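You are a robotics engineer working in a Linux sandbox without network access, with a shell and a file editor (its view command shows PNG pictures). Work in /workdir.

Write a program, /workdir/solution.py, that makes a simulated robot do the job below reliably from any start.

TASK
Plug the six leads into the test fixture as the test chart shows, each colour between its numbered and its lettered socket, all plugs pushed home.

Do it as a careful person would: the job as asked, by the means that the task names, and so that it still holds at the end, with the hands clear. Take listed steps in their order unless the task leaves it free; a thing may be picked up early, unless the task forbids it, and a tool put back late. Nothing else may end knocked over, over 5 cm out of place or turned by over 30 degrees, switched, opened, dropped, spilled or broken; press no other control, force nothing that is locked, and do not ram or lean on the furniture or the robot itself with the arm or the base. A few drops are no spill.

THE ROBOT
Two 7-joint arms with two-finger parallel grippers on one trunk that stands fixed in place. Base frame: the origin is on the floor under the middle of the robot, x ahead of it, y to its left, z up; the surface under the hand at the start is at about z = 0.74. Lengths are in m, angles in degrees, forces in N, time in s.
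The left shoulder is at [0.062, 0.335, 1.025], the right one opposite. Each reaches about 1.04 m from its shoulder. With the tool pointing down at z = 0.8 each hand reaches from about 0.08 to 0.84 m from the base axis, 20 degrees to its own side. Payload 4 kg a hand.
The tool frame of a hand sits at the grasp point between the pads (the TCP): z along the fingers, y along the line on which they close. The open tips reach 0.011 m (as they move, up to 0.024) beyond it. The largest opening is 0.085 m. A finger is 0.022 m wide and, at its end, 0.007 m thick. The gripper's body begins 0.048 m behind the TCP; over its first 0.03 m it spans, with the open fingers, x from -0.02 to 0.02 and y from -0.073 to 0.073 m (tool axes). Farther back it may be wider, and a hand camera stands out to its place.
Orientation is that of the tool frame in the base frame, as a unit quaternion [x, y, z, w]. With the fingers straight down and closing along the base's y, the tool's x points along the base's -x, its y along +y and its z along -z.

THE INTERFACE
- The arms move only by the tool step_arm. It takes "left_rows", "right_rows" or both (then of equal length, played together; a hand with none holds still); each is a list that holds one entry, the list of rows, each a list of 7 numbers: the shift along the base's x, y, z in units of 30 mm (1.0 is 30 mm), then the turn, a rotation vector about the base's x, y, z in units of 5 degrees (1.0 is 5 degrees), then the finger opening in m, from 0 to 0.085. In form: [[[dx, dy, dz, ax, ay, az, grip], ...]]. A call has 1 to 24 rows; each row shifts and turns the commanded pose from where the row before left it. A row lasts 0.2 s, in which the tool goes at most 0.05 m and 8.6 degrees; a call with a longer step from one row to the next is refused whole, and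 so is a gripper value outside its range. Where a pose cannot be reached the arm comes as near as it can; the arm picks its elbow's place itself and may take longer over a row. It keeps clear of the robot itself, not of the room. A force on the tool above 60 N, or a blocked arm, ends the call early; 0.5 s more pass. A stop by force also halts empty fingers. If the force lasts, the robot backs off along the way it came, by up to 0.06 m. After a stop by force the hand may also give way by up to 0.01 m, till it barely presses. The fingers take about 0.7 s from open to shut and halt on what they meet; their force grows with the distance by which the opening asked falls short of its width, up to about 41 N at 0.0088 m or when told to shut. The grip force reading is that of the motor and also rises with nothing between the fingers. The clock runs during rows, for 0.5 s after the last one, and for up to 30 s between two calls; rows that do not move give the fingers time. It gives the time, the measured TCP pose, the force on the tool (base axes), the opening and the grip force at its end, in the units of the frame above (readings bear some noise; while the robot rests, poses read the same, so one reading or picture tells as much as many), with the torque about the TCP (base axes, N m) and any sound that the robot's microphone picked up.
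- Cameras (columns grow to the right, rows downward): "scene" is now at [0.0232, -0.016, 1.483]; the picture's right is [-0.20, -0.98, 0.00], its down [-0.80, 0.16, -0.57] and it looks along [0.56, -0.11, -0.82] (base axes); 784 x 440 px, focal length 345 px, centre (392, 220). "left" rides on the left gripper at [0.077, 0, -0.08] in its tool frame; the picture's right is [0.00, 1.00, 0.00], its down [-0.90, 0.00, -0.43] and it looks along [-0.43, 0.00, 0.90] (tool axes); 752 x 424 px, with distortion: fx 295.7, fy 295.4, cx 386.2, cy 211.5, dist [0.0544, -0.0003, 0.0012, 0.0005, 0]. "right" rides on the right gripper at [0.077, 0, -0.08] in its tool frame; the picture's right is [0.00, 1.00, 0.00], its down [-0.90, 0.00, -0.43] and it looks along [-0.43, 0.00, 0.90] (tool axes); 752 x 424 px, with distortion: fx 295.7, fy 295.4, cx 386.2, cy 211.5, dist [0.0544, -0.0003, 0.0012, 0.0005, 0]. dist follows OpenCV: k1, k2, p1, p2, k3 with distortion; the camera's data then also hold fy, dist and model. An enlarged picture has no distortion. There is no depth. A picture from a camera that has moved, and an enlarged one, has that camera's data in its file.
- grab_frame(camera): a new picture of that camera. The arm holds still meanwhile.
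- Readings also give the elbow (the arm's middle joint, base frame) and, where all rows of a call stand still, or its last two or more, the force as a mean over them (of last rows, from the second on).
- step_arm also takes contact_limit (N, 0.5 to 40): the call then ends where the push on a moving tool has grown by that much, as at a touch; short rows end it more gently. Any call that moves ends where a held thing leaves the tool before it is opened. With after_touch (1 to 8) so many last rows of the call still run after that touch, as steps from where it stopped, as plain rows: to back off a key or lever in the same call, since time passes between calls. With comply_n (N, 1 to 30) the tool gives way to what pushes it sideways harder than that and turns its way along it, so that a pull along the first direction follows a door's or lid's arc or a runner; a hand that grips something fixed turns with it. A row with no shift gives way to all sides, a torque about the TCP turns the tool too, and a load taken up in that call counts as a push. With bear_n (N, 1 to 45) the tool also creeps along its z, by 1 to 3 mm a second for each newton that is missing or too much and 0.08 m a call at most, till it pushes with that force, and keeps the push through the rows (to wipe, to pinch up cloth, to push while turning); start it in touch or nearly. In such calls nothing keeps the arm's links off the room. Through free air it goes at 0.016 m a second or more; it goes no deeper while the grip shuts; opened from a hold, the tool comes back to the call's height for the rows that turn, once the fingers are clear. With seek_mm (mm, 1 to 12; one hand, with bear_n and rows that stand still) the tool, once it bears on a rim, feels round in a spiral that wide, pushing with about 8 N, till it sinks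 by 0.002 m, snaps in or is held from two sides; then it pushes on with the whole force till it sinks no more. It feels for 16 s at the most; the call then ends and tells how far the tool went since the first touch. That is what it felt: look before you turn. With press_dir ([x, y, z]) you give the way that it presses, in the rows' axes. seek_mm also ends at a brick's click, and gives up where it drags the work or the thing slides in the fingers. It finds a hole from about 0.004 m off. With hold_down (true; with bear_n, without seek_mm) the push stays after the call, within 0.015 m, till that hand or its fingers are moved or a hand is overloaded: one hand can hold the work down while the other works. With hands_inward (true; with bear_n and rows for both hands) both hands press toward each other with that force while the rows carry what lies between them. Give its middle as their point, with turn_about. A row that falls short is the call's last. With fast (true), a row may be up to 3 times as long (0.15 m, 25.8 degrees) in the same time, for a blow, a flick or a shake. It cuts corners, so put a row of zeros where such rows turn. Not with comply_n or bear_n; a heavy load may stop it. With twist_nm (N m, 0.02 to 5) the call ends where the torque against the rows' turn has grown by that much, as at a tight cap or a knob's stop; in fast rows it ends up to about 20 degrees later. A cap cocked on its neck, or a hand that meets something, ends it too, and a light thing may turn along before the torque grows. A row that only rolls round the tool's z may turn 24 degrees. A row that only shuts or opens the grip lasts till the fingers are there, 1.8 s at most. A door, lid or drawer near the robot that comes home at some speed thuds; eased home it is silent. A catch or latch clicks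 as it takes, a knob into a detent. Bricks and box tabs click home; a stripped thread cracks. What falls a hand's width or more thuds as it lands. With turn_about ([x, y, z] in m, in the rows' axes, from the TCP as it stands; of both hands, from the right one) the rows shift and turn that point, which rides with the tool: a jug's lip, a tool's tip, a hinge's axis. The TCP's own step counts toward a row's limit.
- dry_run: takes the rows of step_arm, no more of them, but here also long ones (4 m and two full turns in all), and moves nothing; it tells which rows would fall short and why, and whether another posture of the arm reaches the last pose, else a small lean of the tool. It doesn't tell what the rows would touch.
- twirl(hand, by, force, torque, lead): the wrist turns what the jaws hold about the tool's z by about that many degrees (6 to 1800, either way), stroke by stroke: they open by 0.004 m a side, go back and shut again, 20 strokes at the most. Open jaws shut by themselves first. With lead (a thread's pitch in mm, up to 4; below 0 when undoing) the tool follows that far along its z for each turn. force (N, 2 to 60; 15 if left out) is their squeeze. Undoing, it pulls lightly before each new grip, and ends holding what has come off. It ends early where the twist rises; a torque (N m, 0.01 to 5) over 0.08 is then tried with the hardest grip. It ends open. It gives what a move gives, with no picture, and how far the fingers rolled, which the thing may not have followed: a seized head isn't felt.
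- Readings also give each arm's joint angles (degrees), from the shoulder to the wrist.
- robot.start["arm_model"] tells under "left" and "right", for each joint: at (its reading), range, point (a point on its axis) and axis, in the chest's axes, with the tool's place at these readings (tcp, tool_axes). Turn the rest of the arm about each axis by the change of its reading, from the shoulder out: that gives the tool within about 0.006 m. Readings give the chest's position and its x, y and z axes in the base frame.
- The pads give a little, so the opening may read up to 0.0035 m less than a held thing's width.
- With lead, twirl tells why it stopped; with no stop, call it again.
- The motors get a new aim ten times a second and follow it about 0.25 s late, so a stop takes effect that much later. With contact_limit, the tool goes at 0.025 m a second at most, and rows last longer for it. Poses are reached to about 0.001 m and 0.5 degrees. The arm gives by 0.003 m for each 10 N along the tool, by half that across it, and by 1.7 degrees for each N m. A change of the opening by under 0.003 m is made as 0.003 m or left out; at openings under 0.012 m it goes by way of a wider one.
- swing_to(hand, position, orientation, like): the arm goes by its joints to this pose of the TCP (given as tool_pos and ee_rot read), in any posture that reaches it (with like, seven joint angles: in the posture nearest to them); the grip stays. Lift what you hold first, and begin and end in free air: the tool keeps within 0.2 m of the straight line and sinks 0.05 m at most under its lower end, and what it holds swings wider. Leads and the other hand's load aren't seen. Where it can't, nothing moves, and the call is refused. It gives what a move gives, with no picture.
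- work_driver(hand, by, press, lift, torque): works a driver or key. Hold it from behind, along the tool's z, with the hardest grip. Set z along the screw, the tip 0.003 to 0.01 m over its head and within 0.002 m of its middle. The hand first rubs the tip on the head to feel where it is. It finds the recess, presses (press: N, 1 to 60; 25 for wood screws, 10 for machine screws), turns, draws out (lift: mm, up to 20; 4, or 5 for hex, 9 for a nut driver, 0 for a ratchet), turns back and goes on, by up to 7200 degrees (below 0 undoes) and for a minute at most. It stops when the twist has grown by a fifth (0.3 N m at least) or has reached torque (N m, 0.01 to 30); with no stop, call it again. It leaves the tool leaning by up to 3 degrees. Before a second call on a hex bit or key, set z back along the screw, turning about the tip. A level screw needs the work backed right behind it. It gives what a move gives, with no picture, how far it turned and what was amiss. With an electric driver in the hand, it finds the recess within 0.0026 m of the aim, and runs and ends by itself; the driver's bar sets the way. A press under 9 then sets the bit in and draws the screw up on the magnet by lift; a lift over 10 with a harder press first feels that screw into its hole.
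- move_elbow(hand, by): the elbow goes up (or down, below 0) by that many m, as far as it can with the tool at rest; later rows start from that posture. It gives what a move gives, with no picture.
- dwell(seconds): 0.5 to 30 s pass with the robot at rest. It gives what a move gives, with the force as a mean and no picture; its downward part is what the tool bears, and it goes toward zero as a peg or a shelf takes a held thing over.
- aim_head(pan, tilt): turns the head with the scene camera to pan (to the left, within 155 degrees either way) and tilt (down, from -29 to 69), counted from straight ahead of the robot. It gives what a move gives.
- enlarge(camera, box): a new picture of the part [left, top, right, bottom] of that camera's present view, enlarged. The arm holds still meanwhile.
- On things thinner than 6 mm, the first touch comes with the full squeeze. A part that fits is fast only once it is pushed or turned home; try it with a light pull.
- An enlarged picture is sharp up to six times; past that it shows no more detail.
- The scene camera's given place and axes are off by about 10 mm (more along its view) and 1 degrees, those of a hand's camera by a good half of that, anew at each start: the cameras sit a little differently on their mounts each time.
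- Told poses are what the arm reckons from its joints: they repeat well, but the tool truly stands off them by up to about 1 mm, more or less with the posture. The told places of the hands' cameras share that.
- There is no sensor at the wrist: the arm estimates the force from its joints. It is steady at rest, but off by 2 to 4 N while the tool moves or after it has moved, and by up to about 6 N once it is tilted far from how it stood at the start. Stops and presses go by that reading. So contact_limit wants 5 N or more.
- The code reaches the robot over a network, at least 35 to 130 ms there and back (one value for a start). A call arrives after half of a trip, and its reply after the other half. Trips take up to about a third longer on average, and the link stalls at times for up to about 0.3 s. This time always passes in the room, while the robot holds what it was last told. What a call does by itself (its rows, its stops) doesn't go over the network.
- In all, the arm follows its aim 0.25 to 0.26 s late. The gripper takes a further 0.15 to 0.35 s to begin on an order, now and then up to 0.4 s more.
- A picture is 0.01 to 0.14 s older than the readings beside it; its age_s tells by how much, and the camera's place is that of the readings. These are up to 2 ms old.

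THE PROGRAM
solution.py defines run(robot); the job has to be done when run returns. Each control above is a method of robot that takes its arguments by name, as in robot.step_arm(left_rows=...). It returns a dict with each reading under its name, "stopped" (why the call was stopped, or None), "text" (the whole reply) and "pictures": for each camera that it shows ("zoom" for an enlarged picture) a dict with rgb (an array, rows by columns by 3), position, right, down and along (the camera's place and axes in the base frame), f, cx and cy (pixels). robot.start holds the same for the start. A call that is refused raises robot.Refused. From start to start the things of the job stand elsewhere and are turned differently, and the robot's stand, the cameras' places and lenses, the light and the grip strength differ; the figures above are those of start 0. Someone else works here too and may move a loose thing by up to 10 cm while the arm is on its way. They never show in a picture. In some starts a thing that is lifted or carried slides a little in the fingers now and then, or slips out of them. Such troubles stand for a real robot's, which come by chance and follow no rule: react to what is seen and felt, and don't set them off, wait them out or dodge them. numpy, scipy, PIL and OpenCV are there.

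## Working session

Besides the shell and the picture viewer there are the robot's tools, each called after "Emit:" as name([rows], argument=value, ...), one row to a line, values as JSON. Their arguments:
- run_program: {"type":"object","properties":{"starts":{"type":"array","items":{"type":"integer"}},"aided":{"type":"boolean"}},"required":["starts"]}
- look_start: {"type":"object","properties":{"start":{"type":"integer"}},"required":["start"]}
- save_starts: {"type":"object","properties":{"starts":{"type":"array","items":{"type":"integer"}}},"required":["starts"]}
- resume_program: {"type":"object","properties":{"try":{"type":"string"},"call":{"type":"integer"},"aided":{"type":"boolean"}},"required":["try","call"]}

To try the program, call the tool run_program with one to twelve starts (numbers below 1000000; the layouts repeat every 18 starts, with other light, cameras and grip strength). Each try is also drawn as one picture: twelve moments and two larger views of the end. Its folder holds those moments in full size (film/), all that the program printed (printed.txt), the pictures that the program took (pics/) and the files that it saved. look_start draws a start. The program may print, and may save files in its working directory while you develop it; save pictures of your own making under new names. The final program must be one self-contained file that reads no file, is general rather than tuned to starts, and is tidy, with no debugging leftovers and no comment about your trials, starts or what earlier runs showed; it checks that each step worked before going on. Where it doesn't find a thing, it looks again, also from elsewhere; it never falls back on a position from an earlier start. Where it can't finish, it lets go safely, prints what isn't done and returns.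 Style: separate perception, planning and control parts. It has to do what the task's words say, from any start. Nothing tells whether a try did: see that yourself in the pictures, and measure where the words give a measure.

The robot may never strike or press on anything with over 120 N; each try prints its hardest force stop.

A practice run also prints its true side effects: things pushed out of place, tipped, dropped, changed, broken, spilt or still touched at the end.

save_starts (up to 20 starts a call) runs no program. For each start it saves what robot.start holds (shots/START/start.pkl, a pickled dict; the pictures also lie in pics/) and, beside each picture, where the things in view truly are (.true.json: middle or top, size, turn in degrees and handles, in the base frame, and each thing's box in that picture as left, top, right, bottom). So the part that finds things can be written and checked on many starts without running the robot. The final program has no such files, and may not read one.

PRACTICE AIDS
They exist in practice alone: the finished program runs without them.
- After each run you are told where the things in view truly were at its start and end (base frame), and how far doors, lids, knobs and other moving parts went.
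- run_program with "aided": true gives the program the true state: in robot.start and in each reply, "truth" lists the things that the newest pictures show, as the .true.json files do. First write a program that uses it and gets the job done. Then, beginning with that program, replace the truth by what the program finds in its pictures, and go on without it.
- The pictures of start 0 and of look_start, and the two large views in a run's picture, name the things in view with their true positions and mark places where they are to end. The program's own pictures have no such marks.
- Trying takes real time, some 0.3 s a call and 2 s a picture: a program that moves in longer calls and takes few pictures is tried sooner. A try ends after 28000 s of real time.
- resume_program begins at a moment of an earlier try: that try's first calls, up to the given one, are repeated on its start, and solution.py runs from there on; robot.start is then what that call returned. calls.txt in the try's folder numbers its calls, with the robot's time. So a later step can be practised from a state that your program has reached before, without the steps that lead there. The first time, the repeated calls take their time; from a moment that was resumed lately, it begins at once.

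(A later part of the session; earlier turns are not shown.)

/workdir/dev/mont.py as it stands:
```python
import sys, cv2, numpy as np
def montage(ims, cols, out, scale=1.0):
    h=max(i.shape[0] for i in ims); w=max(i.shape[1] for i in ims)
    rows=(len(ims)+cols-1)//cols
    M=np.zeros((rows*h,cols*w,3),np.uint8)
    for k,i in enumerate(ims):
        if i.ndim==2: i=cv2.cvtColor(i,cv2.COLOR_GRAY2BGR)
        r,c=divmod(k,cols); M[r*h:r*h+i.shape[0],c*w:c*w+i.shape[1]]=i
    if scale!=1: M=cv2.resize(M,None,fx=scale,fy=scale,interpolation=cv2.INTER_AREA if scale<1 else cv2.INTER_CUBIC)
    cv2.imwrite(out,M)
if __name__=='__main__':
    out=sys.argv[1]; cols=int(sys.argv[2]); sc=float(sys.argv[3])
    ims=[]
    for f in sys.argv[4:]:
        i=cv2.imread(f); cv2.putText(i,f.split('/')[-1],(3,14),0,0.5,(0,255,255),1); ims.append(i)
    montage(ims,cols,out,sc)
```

View /workdir/dev/m1.png

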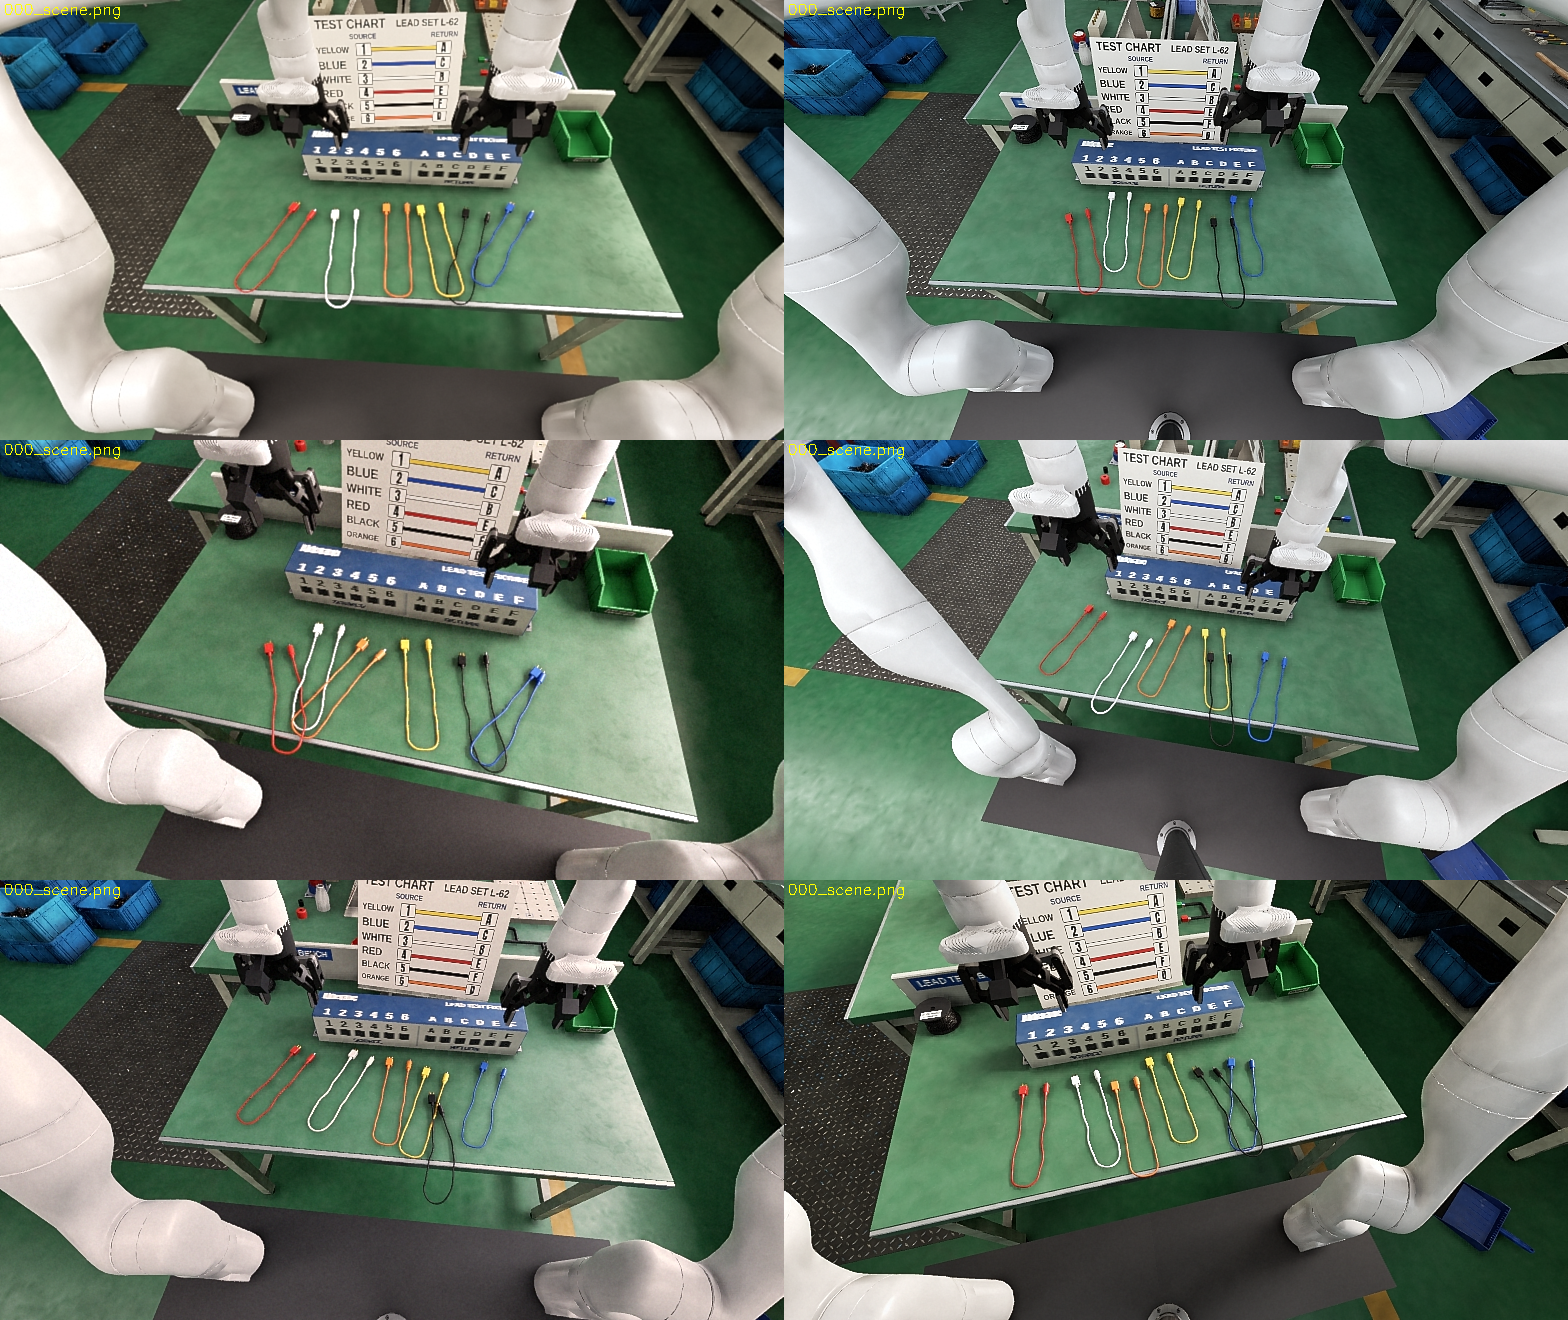

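View /workdir/dev/m2.png

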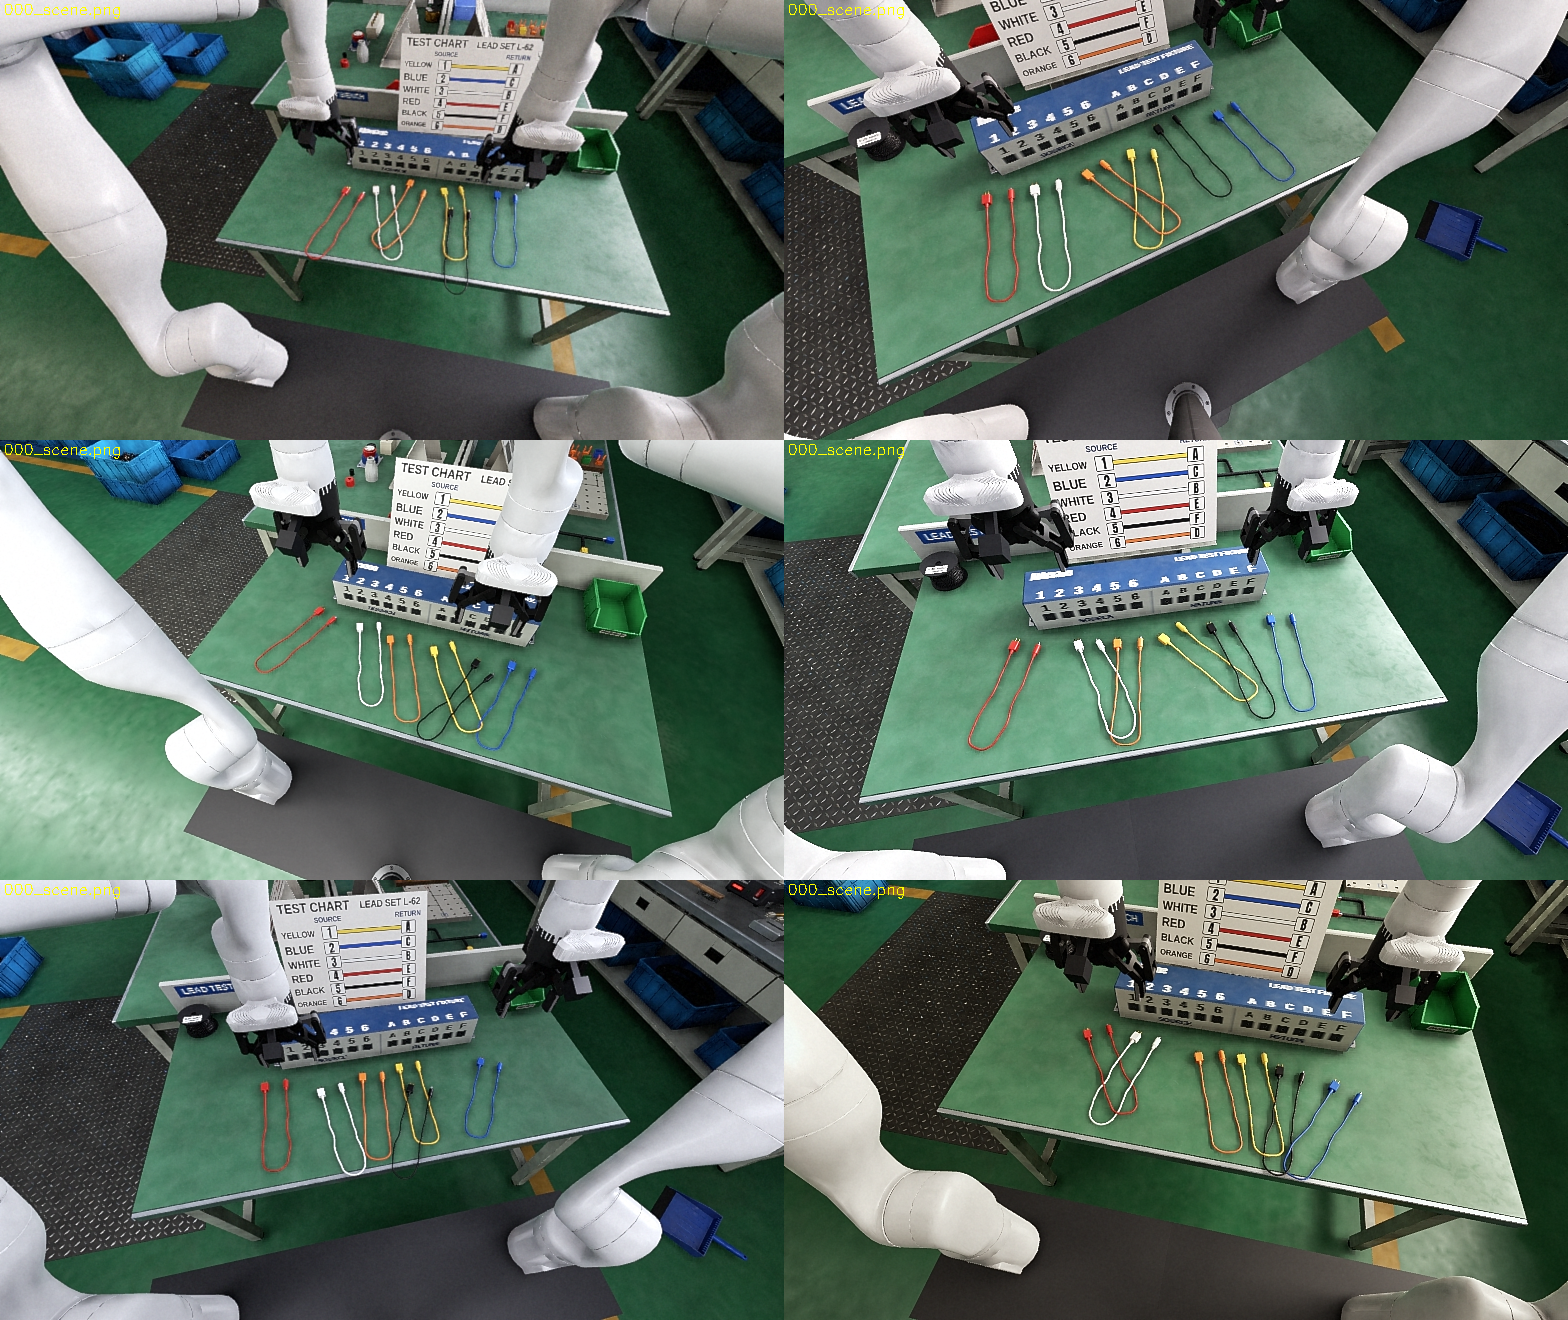

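View /workdir/dev/m3.png

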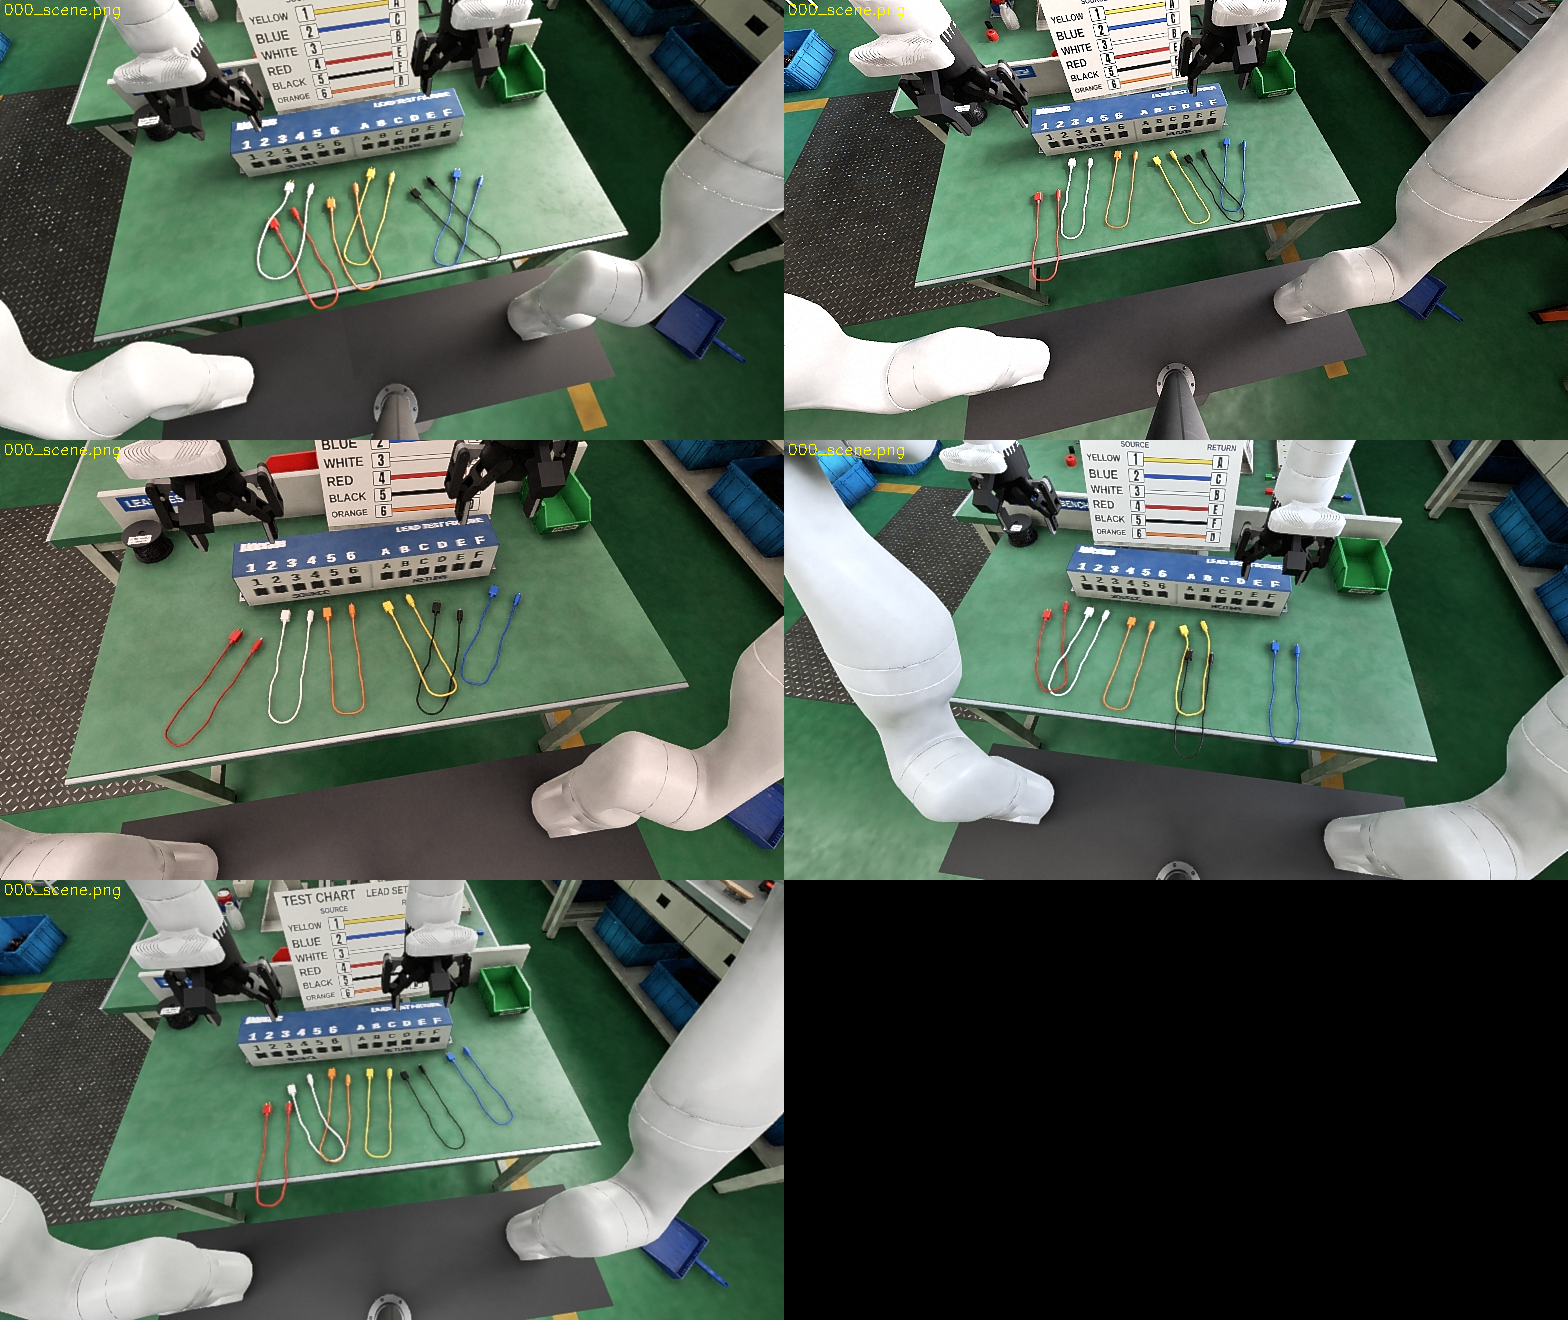

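```bash
cd /workdir; cat > dev/base.py <<'E'
import pickle
import numpy as np, cv2
from scipy.spatial.transform import Rotation as Rot
DOWN=np.array([[-1.,0,0],[0,1,0],[0,0,-1]])
def ori(yaw=0,pitch=0):
    # pitch>0: fingers point forward
    return Rot.from_euler('z',yaw,degrees=True).as_matrix()@Rot.from_euler('y',-pitch,degrees=True).as_matrix()@DOWN
class Arm:
    def __init__(s,robot,name):
        s.r=robot;s.n=name;s.take(robot.start);s.p=s.mp.copy();s.R=s.mR.copy();s.g=min(0.085,robot.start[name+'_opening'])
    def take(s,rep):
        s.rep=rep;s.mp=np.array(rep[s.n+'_tool_pos']);s.mR=Rot.from_quat(rep[s.n+'_ee_rot']).as_matrix()
    def rows(s,rows,**k):
        rep=s.r.step_arm(**{s.n+'_rows':[[list(map(float,r)) for r in rows]]},**k);s.take(rep);return rep
    def go(s,p,R=None,g=None,v=0.04,w=8,**k):
        R=s.mR if R is None else R
        if g is not None:s.g=g
        d=np.array(p)-s.mp;rv=Rot.from_matrix(R@s.mR.T).as_rotvec(degrees=True)
        n=max(1,int(np.ceil(max(np.linalg.norm(d)/v,np.linalg.norm(rv)/w))))
        row=list(d/n/0.03)+list(rv/n/5)+[s.g]
        while n>0:
            rep=s.rows([row]*min(n,24),**k);n-=24
            if rep['stopped']:print('stopped',rep['stopped']);break
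        print(s.n,'want',np.round(p,4),'got',s.mp,'rot err',np.round(Rot.from_matrix(R@s.mR.T).as_rotvec(degrees=True),2),'F',rep[s.n+'_ft_force'],'open',rep[s.n+'_opening'],'t',rep['clock'],list(rep['pictures']))
        return rep
def save(name,o): pickle.dump(o,open(name+'.pkl','wb'))
E
cat dev/base.py > solution.py; cat >> solution.py <<'E'
import time
def run(robot):
    L=Arm(robot,'left');R=Arm(robot,'right')
    print([m for m in dir(robot) if not m.startswith('_')])
    t=time.time()
    rep=R.go([0.4,-0.5,1.0]); print(rep['text'], time.time()-t)
    L.go([0.4,0.45,1.0])
    rep=robot.aim_head(pan=-8,tilt=40);print(rep['text'],list(rep['pictures']))
    rep=robot.grab_frame(camera='scene');save('scene',rep);print(rep['text'])
    rep=robot.enlarge(camera='scene',box=[262,90,522,310]);save('zoom',rep);print(rep['text']); print({k:v for k,v in rep['pictures']['zoom'].items() if k!='rgb'})
    L.go([0.555,0.2,0.85],ori(0,0))
    rep=robot.grab_frame(camera='left');save('l1',rep)
    rep=robot.enlarge(camera='left',box=[226,120,476,270]);save('l1z',rep);print(rep['text'])
    L.go([0.64,0.03,0.83],ori(0,30))
    rep=robot.grab_frame(camera='left');save('l2',rep)
    rep=robot.enlarge(camera='left',box=[226,120,526,300]);save('l2z',rep)
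    L.go([0.64,-0.18,0.83],ori(0,30))
    rep=robot.grab_frame(camera='left');save('l3',rep)
    rep=robot.enlarge(camera='left',box=[226,120,526,300]);save('l3z',rep)
    print(rep.get('truth'))
    L.go([0.5,0.1,0.95],ori(0,0))
E
```

```text
(no output)
```

Emit:
run_program(starts=[0], aided=true)

```text
start 0: the program ran to its end; ended at 19 s after 15 calls; force stops 0; side effects: none; picture: runs/002_start0/film.png
truly, at the start (base frame, m): red test lead middle [0.412, 0.153, 0.742]; red two-pin plug middle [0.555, 0.213, 0.746], turned -78.0 degrees; red barrel plug middle [0.566, 0.154, 0.746], turned -78.0 degrees; white test lead middle [0.445, 0.043, 0.744]; white two-pin plug middle [0.597, 0.088, 0.746], turned -86.0 degrees; white barrel plug middle [0.597, 0.028, 0.747], turned -84.0 degrees; orange test lead middle [0.504, -0.007, 0.743]; orange two-pin plug middle [0.657, -0.025, 0.746], turned -103.0 degrees; orange barrel plug middle [0.64, -0.082, 0.746], turned -108.0 degrees; yellow test lead middle [0.515, -0.246, 0.743]; yellow two-pin plug middle [0.642, -0.156, 0.746], turned -66.0 degrees; yellow barrel plug middle [0.666, -0.212, 0.746], turned -66.0 degrees; black test lead middle [0.395, -0.239, 0.741]; black two-pin plug middle [0.537, -0.177, 0.746], turned -77.0 degrees; black barrel plug middle [0.55, -0.236, 0.746], turned -77.0 degrees; blue test lead middle [0.515, -0.369, 0.743]
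truly, at the end (base frame, m): red test lead middle [0.412, 0.153, 0.742]; red two-pin plug middle [0.555, 0.213, 0.746], turned -78.0 degrees; red barrel plug middle [0.566, 0.154, 0.746], turned -78.0 degrees; white test lead middle [0.445, 0.043, 0.744]; white two-pin plug middle [0.597, 0.088, 0.746], turned -86.0 degrees; white barrel plug middle [0.597, 0.028, 0.747], turned -84.0 degrees; orange test lead middle [0.504, -0.007, 0.743]; orange two-pin plug middle [0.657, -0.025, 0.746], turned -103.0 degrees; orange barrel plug middle [0.64, -0.082, 0.746], turned -108.0 degrees; yellow test lead middle [0.515, -0.246, 0.743]; yellow two-pin plug middle [0.642, -0.156, 0.746], turned -66.0 degrees; yellow barrel plug middle [0.666, -0.212, 0.746], turned -66.0 degrees; black test lead middle [0.395, -0.239, 0.741]; black two-pin plug middle [0.537, -0.177, 0.746], turned -77.0 degrees; black barrel plug middle [0.55, -0.236, 0.746], turned -77.0 degrees; blue test lead middle [0.515, -0.369, 0.743]
'size': [0.019, 0.013, 0.044], 'yaw': -78.0, 'tilt': 90, 'foot_top_z': [0.74, 0.753]}, {'name': 'red barrel plug', 'centre': [0.566, 0.154, 0.746], 'size': [0.013, 0.013, 0.042], 'yaw': -78.0, 'tilt': 90, 'foot_top_z': [0.74, 0.753]}, {'name': 'white test lead', 'centre': [0.445, 0.043, 0.744], 'corners': [[0.575, 0.025, 0.747], [0.574, 0.086, 0.746], [0.336, 0.052, 0.742], [0.338, 0.011, 0.742]], 'top_z': 0.747}, {'name': 'white two-pin plug', 'centre': [0.597, 0.088, 0.746], 'size': [0.019, 0.013, 0.044], 'yaw': -86.0, 'tilt': 90, 'foot_top_z': [0.74, 0.753]}, {'name': 'white barrel plug', 'centre': [0.597, 0.028, 0.747], 'size': [0.013, 0.013, 0.042], 'yaw': -84.0, 'tilt': 89, 'foot_top_z': [0.74, 0.754]}, {'name': 'orange test lead', 'centre': [0.504, -0.007, 0.743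], 'corners': [[0.635, -0.02, 0.746], [0.413, 0.051, 0.742], [0.397, 0.002, 0.742], [0.618, -0.075, 0.746]], 'top_z': 0.746}, {'name': 'orange two-pin plug', 'centre': [0.657, -0.025, 0.746], 'size': [0.019, 0.013, 0.044], 'yaw': -103.0, 'tilt': 90, 'foot_top_z': [0.74, 0.753]}, {'name': 'orange barrel plug', 'centre': [0.64, -0.082, 0.746], 'size': [0.013, 0.013, 0.042], 'yaw': -108.0, 'tilt': 90, 'foot_top_z': [0.74, 0.753]}, {'name': 'yellow test lead', 'centre': [0.515, -0.246, 0.743], 'corners': [[0.645, -0.221, 0.746], [0.621, -0.166, 0.746], [0.409, -0.265, 0.742], [0.429, -0.312, 0.742]], 'top_z': 0.746}, {'name': 'yellow two-pin plug', 'centre': [0.642, -0.156, 0.746], 'size': [0.019, 0.013, 0.044], 'yaw': -66.0, 'tilt': 90, 'foot_top_z': [0.74, 0.753]}, {'name': 'yellow barrel plug', 'centre': [0.666, -0.212, 0.746], 'size': [0.013, 0.013, 0.042], 'yaw': -66.0, 'tilt': 90, 'foot_top_z': [0.74, 0.753]}, {'name': 'black test lead', 'centre': [0.395, -0.239, 0.741], 'corners': [[0.528, -0.241, 0.746], [0.515, -0.182, 0.746], [0.287, -0.242, 0.733], [0.295, -0.285, 0.733]], 'top_z': 0.746}, {'name': 'black two-pin plug', 'centre': [0.537, -0.177, 0.746], 'size': [0.019, 0.013, 0.044], 'yaw': -77.0, 'tilt': 90, 'foot_top_z': [0.74, 0.753]}, {'name': 'black barrel plug', 'centre': [0.55, -0.236, 0.746], 'size': [0.013, 0.013, 0.042], 'yaw': -77.0, 'tilt': 90, 'foot_top_z': [0.74, 0.753]}, {'name': 'blue test lead', 'centre': [0.515, -0.369, 0.743], 'corners': [[0.648, -0.372, 0.746], [0.416, -0.321, 0.742], [0.408, -0.367, 0.742], [0.633, -0.43, 0.746]], 'top_z': 0.746}]
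left want [0.5  0.1  0.95] got [0.5    0.0988 0.9496] rot err [0.23 0.34 0.34] F [0.0, 0.1, 0.9] open 0.0851 t 18.8 []
```

```bash
cd /workdir; ls -R runs/002_start0 | head -50; cut -c1-300 runs/002_start0/printed.txt | head -120; cat runs/002_start0/calls.txt | cut -c1-200
```

```text
runs/002_start0:
calls.txt
film
film.png
l1.pkl
l1z.pkl
l2.pkl
l2z.pkl
l3.pkl
l3z.pkl
pics
printed.txt
scene.pkl
solution.py
zoom.pkl

runs/002_start0/film:
00_0s.png
01_0s.png
02_7s.png
03_7s.png
04_7s.png
05_8s.png
06_8s.png
07_16s.png
08_16s.png
09_16s.png
10_19s.png
11_19s.png

runs/002_start0/pics:
000_left.json
000_left.png
000_right.json
000_right.png
000_scene.json
000_scene.png
005_scene.json
005_scene.png
006_zoom.json
006_zoom.png
008_left.json
008_left.png
009_zoom.json
009_zoom.png
011_left.json
011_left.png
012_zoom.json
012_zoom.png
015_left.json
['Refused', 'start']
right want [ 0.4 -0.5  1. ] got [ 0.4003 -0.4999  0.9997] rot err [0. 0. 0.] F [-0.3, -0.3, 1.9] open 0.0851 t 2.9 []
clock: 2.9
left_tool_pos: [0.455, 0.0689, 1.071]
left_ee_rot: [0.001, 1.0, 0.0, 0.001]
left_ft_force: [-0.7, 0.9, 0.3]
left_ft_torque: [0.05, -0.07, -0.09]
left_opening: 0.0851
left_grip_force: 0.2
left_joint angles: [22.9, 23.5, -16.6, 73.1, 6.6, 84.2, 141.2]
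left_elbow: [0.2151, 0.27, 1.4111]
right_tool_pos: [0.4003, -0.4999, 0.9997]
right_ee_rot: [0.001, 1.0, 0.001, 0.0]
right_ft_force: [-0.3, -0.3, 1.9]
right_ft_torque: [0.21, -0.25, 0.21]
right_opening: 0.0851
right_grip_force: 0.0
right_joint angles: [-78.2, 39.3, -87.1, 99.3, 39.7, 81.0, 164.5]
right_elbow: [0.102, -0.5879, 1.355]
right joints allow a turn about the tool's z of: [360.0, -40.0]
chest position: [-0.0, -0.0, 1.0249]
chest axes: [[1.0, 0.0, 0.0], [0.0, 1.0, 0.0], [0.0, 0.0, 1.0]]
head pan, tilt: [-11.4, 55.0] 2.2126009464263916
left want [0.4  0.45 1.  ] got [0.4    0.4499 1.0006] rot err [0. 0. 0.] F [-0.8, 0.1, 1.4] open 0.0851 t 6.8 []
clock: 8.0
left_tool_pos: [0.4, 0.4499, 1.0006]
left_ee_rot: [0.001, 1.0, 0.0, 0.001]
left_ft_force: [-0.7, -0.1, 1.3]
left_ft_torque: [-0.1, -0.16, 0.01]
left_opening: 0.0851
left_grip_force: 0.0
left_joint angles: [-70.0, 22.7, -68.3, 102.8, 22.5, 69.9, 175.3]
left_elbow: [0.1049, 0.48, 1.415]
right_tool_pos: [0.4004, -0.4998, 0.9998]
right_ee_rot: [0.001, 1.0, 0.001, 0.0]
right_ft_force: [1.1, 0.7, 1.3]
right_ft_torque: [0.07, 0.01, 0.12]
right_opening: 0.0851
right_grip_force: 0.0
right_joint angles: [-78.2, 39.3, -87.1, 99.3, 39.7, 81.0, 164.5]
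right_elbow: [0.102, -0.5879, 1.355]
chest position: [-0.0, -0.0, 1.0249]
chest axes: [[1.0, 0.0, 0.0], [0.0, 1.0, 0.0], [0.0, 0.0, 1.0]]
head pan, tilt: [-8.1, 39.9] []
taken
2.00 times; it has an f, cx and cy of its own
{'position': array([ 0.0397, -0.0136,  1.5065]), 'right': array([-0.1406, -0.9901,  0.    ]), 'down': array([-0.6355,  0.0902, -0.7668]), 'along': array([ 0.7592, -0.1078, -0.6419]), 'f': 689.8, 'cx': 392.0, 'cy': 260.0, 'age_s': 0.103}
left want [0.555 0.2   0.85 ] got [0.5546 0.2003 0.851 ] rot err [0.   0.11 0.11] F [-0.6, -0.5, 0.5] open 0.0851 t 11.2 []
2.81 times; it has an f, cx and cy of its own
left want [0.64 0.03 0.83] got [0.6404 0.0298 0.8299] rot err [-0.19 -0.45 -0.17] F [-2.0, 0.1, -0.1] open 0.0851 t 12.9 []
left want [ 0.64 -0.18  0.83] got [ 0.6403 -0.1803  0.8297] rot err [ 0.25  0.27 -0.05] F [-0.8, -1.3, -0.2] open 0.0851 t 15.6 []
[{'name': 'red test lead', 'centre': [0.412, 0.153, 0.742], 'corners': [[0.545, 0.15, 0.746], [0.532, 0.208, 0.746], [0.304, 0.157, 0.74], [0.312, 0.111, 0.74]], 'top_z': 0.746}, {'name': 'red two-pin plug', 'centre': [0.555, 0.213, 0.746], 'size': [0.019, 0.013, 0.044], 'yaw': -78.0, 'tilt': 90, 'f
left want [0.5  0.1  0.95] got [0.5    0.0988 0.9496] rot err [0.23 0.34 0.34] F [0.0, 0.1, 0.9] open 0.0851 t 18.8 []
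1 2.9 s step_arm
2 6.8 s step_arm
3 8.0 s aim_head
4 8.1 s grab_frame
5 8.1 s enlarge
6 11.2 s step_arm
7 11.3 s grab_frame
8 11.4 s enlarge
9 12.9 s step_arm
10 13.0 s grab_frame
11 13.1 s enlarge
12 15.6 s step_arm
13 15.6 s grab_frame
14 15.7 s enlarge
15 18.8 s step_arm
```

```bash
cd /workdir; P=runs/002_start0/pics; ls $P; python3 dev/mont.py dev/m1.png 2 1 $P/005_scene.png $P/006_zoom.png $P/008_left.png $P/009_zoom.png $P/011_left.png $P/012_zoom.png $P/015_left.png $P/016_zoom.png; cat $P/009_zoom.json
```

```text
000_left.json
000_left.png
000_right.json
000_right.png
000_scene.json
000_scene.png
005_scene.json
005_scene.png
006_zoom.json
006_zoom.png
008_left.json
008_left.png
009_zoom.json
009_zoom.png
011_left.json
011_left.png
012_zoom.json
012_zoom.png
015_left.json
015_left.png
016_zoom.json
016_zoom.png
{"position": [0.4764, 0.2008, 0.9299], "right": [0.0006, 1.0, -0.0006], "down": [0.9014, -0.0003, 0.4331], "along": [0.4331, -0.0008, -0.9014], "f": 831.7, "cx": 472.2, "cy": 256.3, "age_s": 0.071}
```

View /workdir/dev/m1.png

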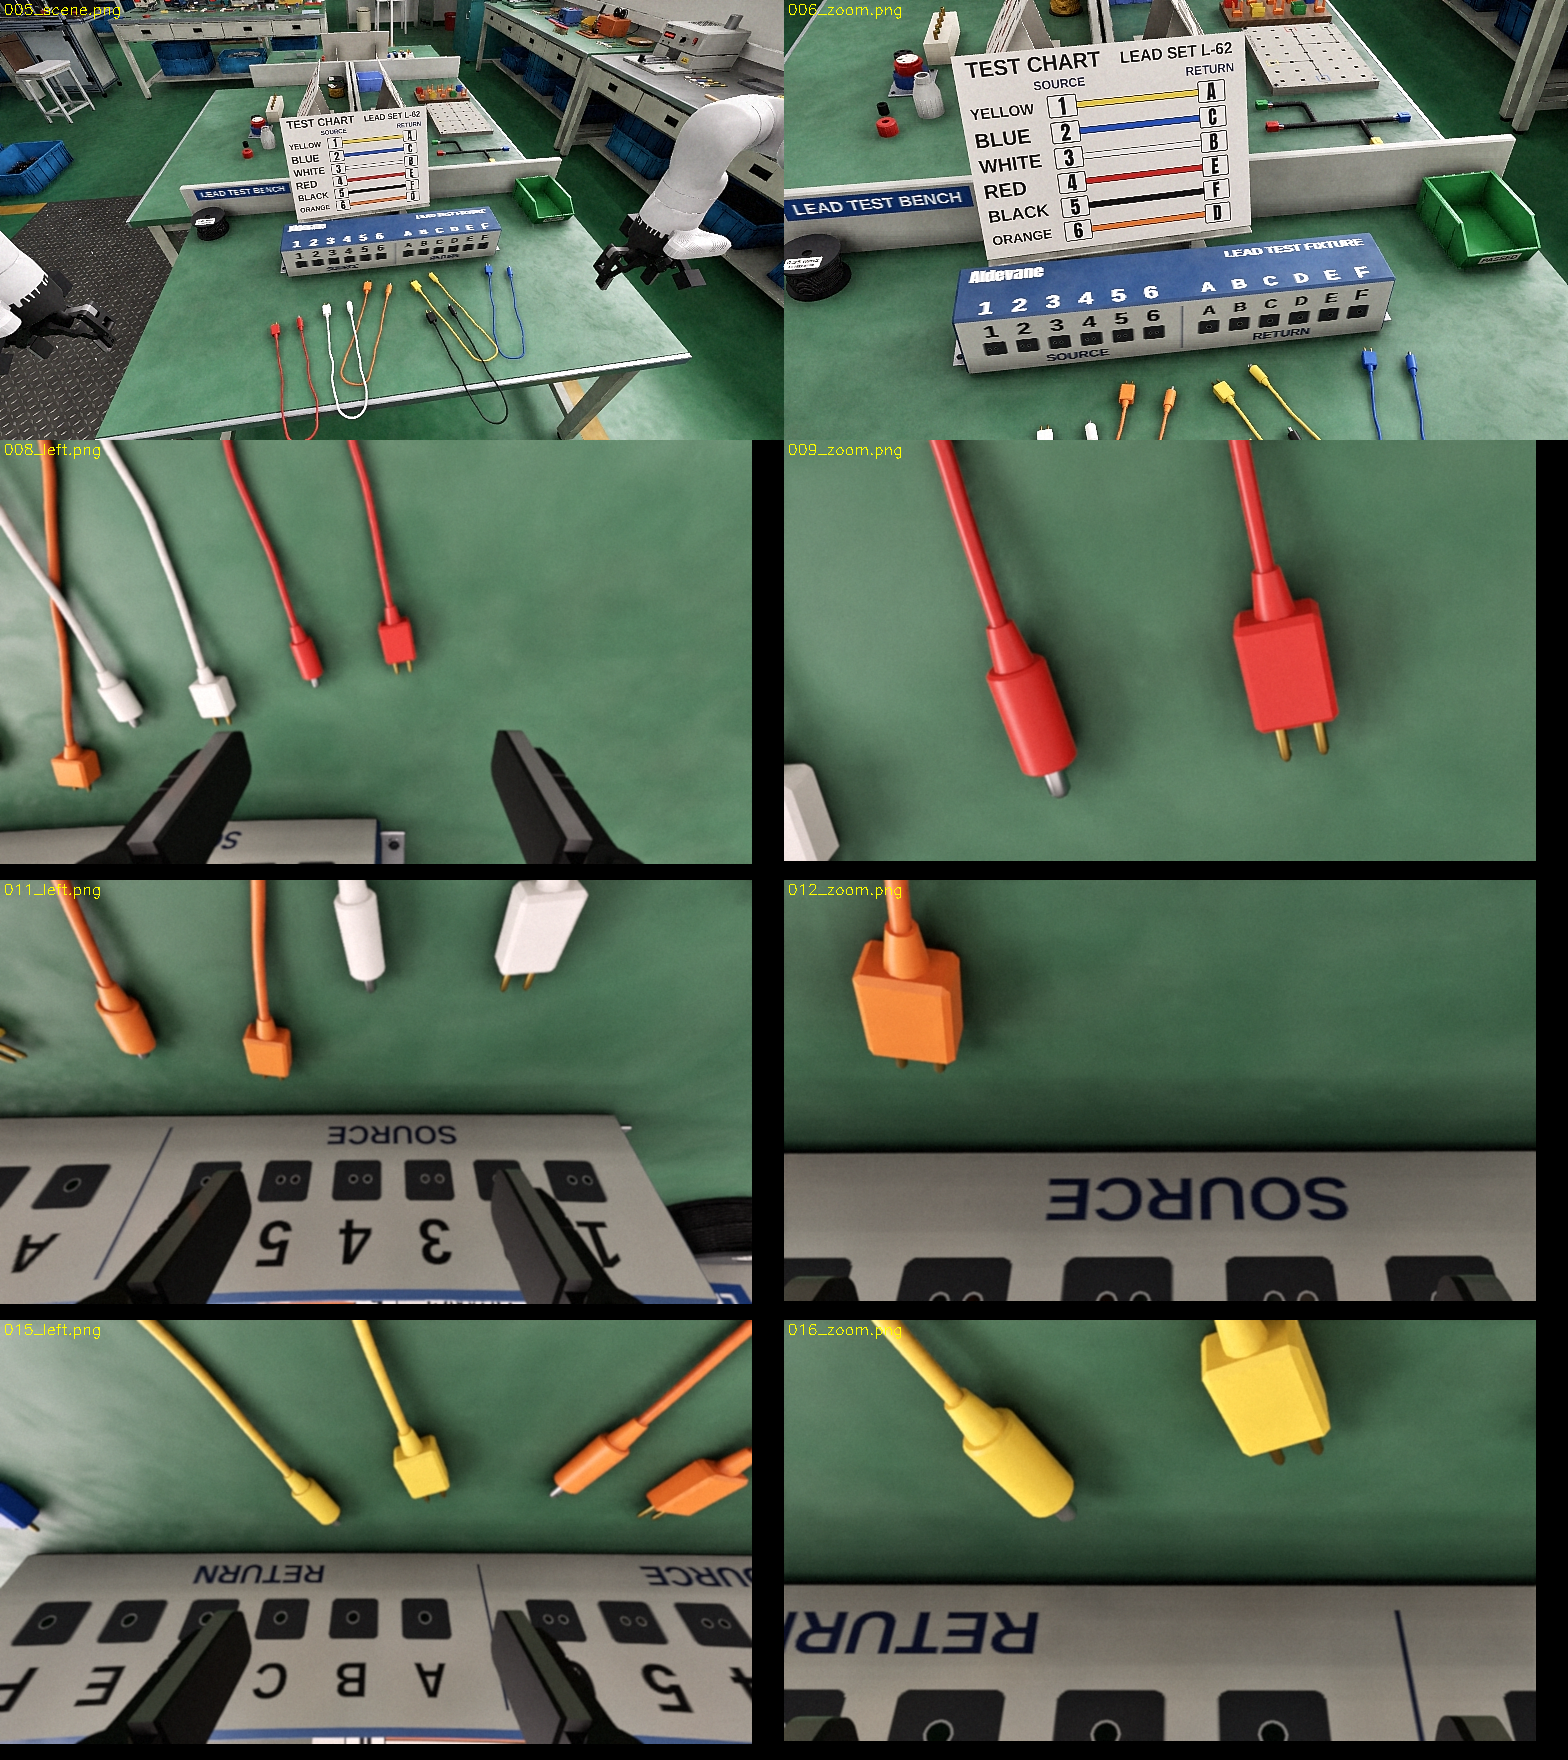

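```bash
cd /workdir
cat dev/base.py > solution.py; cat >> solution.py <<'E'
import time
def run(robot):
    L=Arm(robot,'left');R=Arm(robot,'right')
    R.go([0.4,-0.6,1.0])
    out=[]
    def shot(tag,box=None):
        t=time.time()
        rep=robot.grab_frame(camera='left') if box is None else robot.enlarge(camera='left',box=box)
        p=rep['pictures']['left' if box is None else 'zoom']
        out.append(dict(tag=tag,pic=p,read={k:v for k,v in L.rep.items() if k not in('pictures','truth')}))
        print(tag,list(rep),time.time()-t)
    for i,(p,y,pt,ro) in enumerate([([0.64,-0.05,0.85],0,35,0),([0.64,0.0,0.85],-30,35,0),([0.64,-0.08,0.85],25,35,0),([0.66,-0.05,0.80],0,5,0),([0.66,-0.05,0.83],0,20,20),([0.66,-0.05,0.83],0,20,-20),([0.6,-0.1,0.88],0,50,0),([0.66,-0.18,0.85],-20,45,0)]):
        L.go(p,ori(y,pt)@Rot.from_euler('x',ro,degrees=True).as_matrix())
        robot.dwell(seconds=0.5)
        shot(f'cal{i}')
    L.go([0.68,-0.07,0.83],ori(0,45))
    shot('near');shot('nearz',[260,150,510,290]);
    L.go([0.68,0.02,0.83],ori(0,45))
    shot('near2');shot('near2z',[323,180,448,250]);
    L.go([0.68,-0.175,0.83],ori(0,45))
    shot('near3');shot('near3z',[323,180,448,250]);
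    # plugs straight from above
    L.go([0.60,0.185,0.80],ori(12,-25.6))
    shot('top');shot('topz',[260,140,510,280])
    L.go([0.56,0.185,0.78],ori(12,10))
    shot('back');shot('backz',[240,170,540,340])
    L.go([0.56,0.2,0.79],ori(-60,15))
    shot('side');shot('sidez',[240,150,540,320])
    L.go([0.5,0.35,0.86],ori(0,0))
    for g in [0.085,0.06,0.04,0.03,0.019,0.013,0]:
        L.g=g;L.rows([[0]*6+[g]]*4);print(L.rep['left_opening'])
        shot(f'g{g}');
        shot(f'gz{g}',[196,210,576,424])
    save('data',out)
E
```

```text
(no output)
```

Emit:
run_program(starts=[0], aided=true)

```text
start 0: the program ran to its end; ended at 55 s after 65 calls; force stops 0; side effects: none; picture: runs/003_start0/film.png
truly, at the start (base frame, m): red test lead middle [0.412, 0.153, 0.742]; red two-pin plug middle [0.555, 0.213, 0.746], turned -78.0 degrees; red barrel plug middle [0.566, 0.154, 0.746], turned -78.0 degrees; white test lead middle [0.445, 0.043, 0.744]; white two-pin plug middle [0.597, 0.088, 0.746], turned -86.0 degrees; white barrel plug middle [0.597, 0.028, 0.747], turned -84.0 degrees; orange test lead middle [0.504, -0.007, 0.743]; orange two-pin plug middle [0.657, -0.025, 0.746], turned -103.0 degrees; orange barrel plug middle [0.64, -0.082, 0.746], turned -108.0 degrees; yellow test lead middle [0.515, -0.246, 0.743]; yellow two-pin plug middle [0.642, -0.156, 0.746], turned -66.0 degrees; yellow barrel plug middle [0.666, -0.212, 0.746], turned -66.0 degrees; black test lead middle [0.395, -0.239, 0.741]; black two-pin plug middle [0.537, -0.177, 0.746], turned -77.0 degrees; black barrel plug middle [0.55, -0.236, 0.746], turned -77.0 degrees; blue test lead middle [0.515, -0.369, 0.743]
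truly, at the end (base frame, m): red test lead middle [0.412, 0.153, 0.742]; red two-pin plug middle [0.555, 0.213, 0.746], turned -78.0 degrees; red barrel plug middle [0.566, 0.154, 0.746], turned -78.0 degrees; white test lead middle [0.445, 0.043, 0.744]; white two-pin plug middle [0.597, 0.088, 0.746], turned -86.0 degrees; white barrel plug middle [0.597, 0.028, 0.747], turned -84.0 degrees; orange test lead middle [0.504, -0.007, 0.743]; orange two-pin plug middle [0.657, -0.025, 0.746], turned -103.0 degrees; orange barrel plug middle [0.64, -0.082, 0.746], turned -108.0 degrees; yellow test lead middle [0.515, -0.246, 0.743]; yellow two-pin plug middle [0.642, -0.156, 0.746], turned -66.0 degrees; yellow barrel plug middle [0.666, -0.212, 0.746], turned -66.0 degrees; black test lead middle [0.395, -0.239, 0.741]; black two-pin plug middle [0.537, -0.177, 0.746], turned -77.0 degrees; black barrel plug middle [0.55, -0.236, 0.746], turned -77.0 degrees; blue test lead middle [0.515, -0.369, 0.743]
 its own', 'truth', 'pictures'] 0.4342505931854248
left want [0.6   0.185 0.8  ] got [0.5995 0.1854 0.7988] rot err [ 0.45 -0.16 -0.11] F [-1.0, 1.7, 1.1] open 0.0851 t 35.0 []
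top ['stopped', 'text', 'taken', 'truth', 'pictures'] 0.6711549758911133
topz ['stopped', 'text', '3.01 times; it has an f, cx and cy of its own', 'truth', 'pictures'] 0.5059924125671387
left want [0.56  0.185 0.78 ] got [0.5598 0.184  0.7805] rot err [-0.11  0.26 -0.23] F [-0.1, 1.9, 1.4] open 0.0851 t 36.8 []
back ['stopped', 'text', 'taken', 'truth', 'pictures'] 0.5973773002624512
backz ['stopped', 'text', '2.49 times; it has an f, cx and cy of its own', 'truth', 'pictures'] 0.5007503032684326
left want [0.56 0.2  0.79] got [0.5605 0.2007 0.7902] rot err [-0.22  0.13  0.03] F [-1.7, 0.1, 0.7] open 0.0851 t 39.8 []
side ['stopped', 'text', 'taken', 'truth', 'pictures'] 0.5884850025177002
sidez ['stopped', 'text', '2.49 times; it has an f, cx and cy of its own', 'truth', 'pictures'] 0.5290811061859131
left want [0.5  0.35 0.86] got [0.4984 0.3498 0.8601] rot err [0.34 0.11 0.11] F [-0.3, -0.7, 0.4] open 0.0851 t 42.0 []
0.0851
g0.085 ['stopped', 'text', 'taken', 'truth', 'pictures'] 0.5830292701721191
gz0.085 ['stopped', 'text', '2.02 times; it has an f, cx and cy of its own', 'truth', 'pictures'] 0.4825451374053955
0.0605
g0.06 ['stopped', 'text', 'taken', 'truth', 'pictures'] 0.5534534454345703
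gz0.06 ['stopped', 'text', '2.02 times; it has an f, cx and cy of its own', 'truth', 'pictures'] 0.44371771812438965
0.0403
g0.04 ['stopped', 'text', 'taken', 'truth', 'pictures'] 0.7026095390319824
gz0.04 ['stopped', 'text', '2.02 times; it has an f, cx and cy of its own', 'truth', 'pictures'] 0.47815656661987305
0.0304
g0.03 ['stopped', 'text', 'taken', 'truth', 'pictures'] 0.5591938495635986
gz0.03 ['stopped', 'text', '2.02 times; it has an f, cx and cy of its own', 'truth', 'pictures'] 0.46314239501953125
0.0193
g0.019 ['stopped', 'text', 'taken', 'truth', 'pictures'] 0.6718597412109375
gz0.019 ['stopped', 'text', '2.02 times; it has an f, cx and cy of its own', 'truth', 'pictures'] 0.4864208698272705
0.0131
g0.013 ['stopped', 'text', 'taken', 'truth', 'pictures'] 0.6652464866638184
gz0.013 ['stopped', 'text', '2.02 times; it has an f, cx and cy of its own', 'truth', 'pictures'] 0.46010351181030273
0.0
g0 ['stopped', 'text', 'taken', 'truth', 'pictures'] 0.5536437034606934
gz0 ['stopped', 'text', '2.02 times; it has an f, cx and cy of its own', 'truth', 'pictures'] 0.45771265029907227
```

```bash
cd /workdir; python3 - <<'E'
import pickle,sys,cv2
sys.path.insert(0,'dev');from mont import montage
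D={d['tag']:d for d in pickle.load(open('runs/003_start0/data.pkl','rb'))}
def im(t):
    i=D[t]['pic']['rgb'][...,::-1].copy();cv2.putText(i,t,(3,18),0,0.7,(0,255,255),2);return i
montage([im(f'cal{i}') for i in range(8)]+[im('near')],3,'dev/m1.png',0.6)
montage([im(t) for t in ['nearz','near2z','near3z','topz','backz','sidez']],2,'dev/m2.png')
montage([im(t) for t in ['gz0.085','gz0.04','gz0.019','gz0']],2,'dev/m3.png')
E
```

```text
(no output)
```

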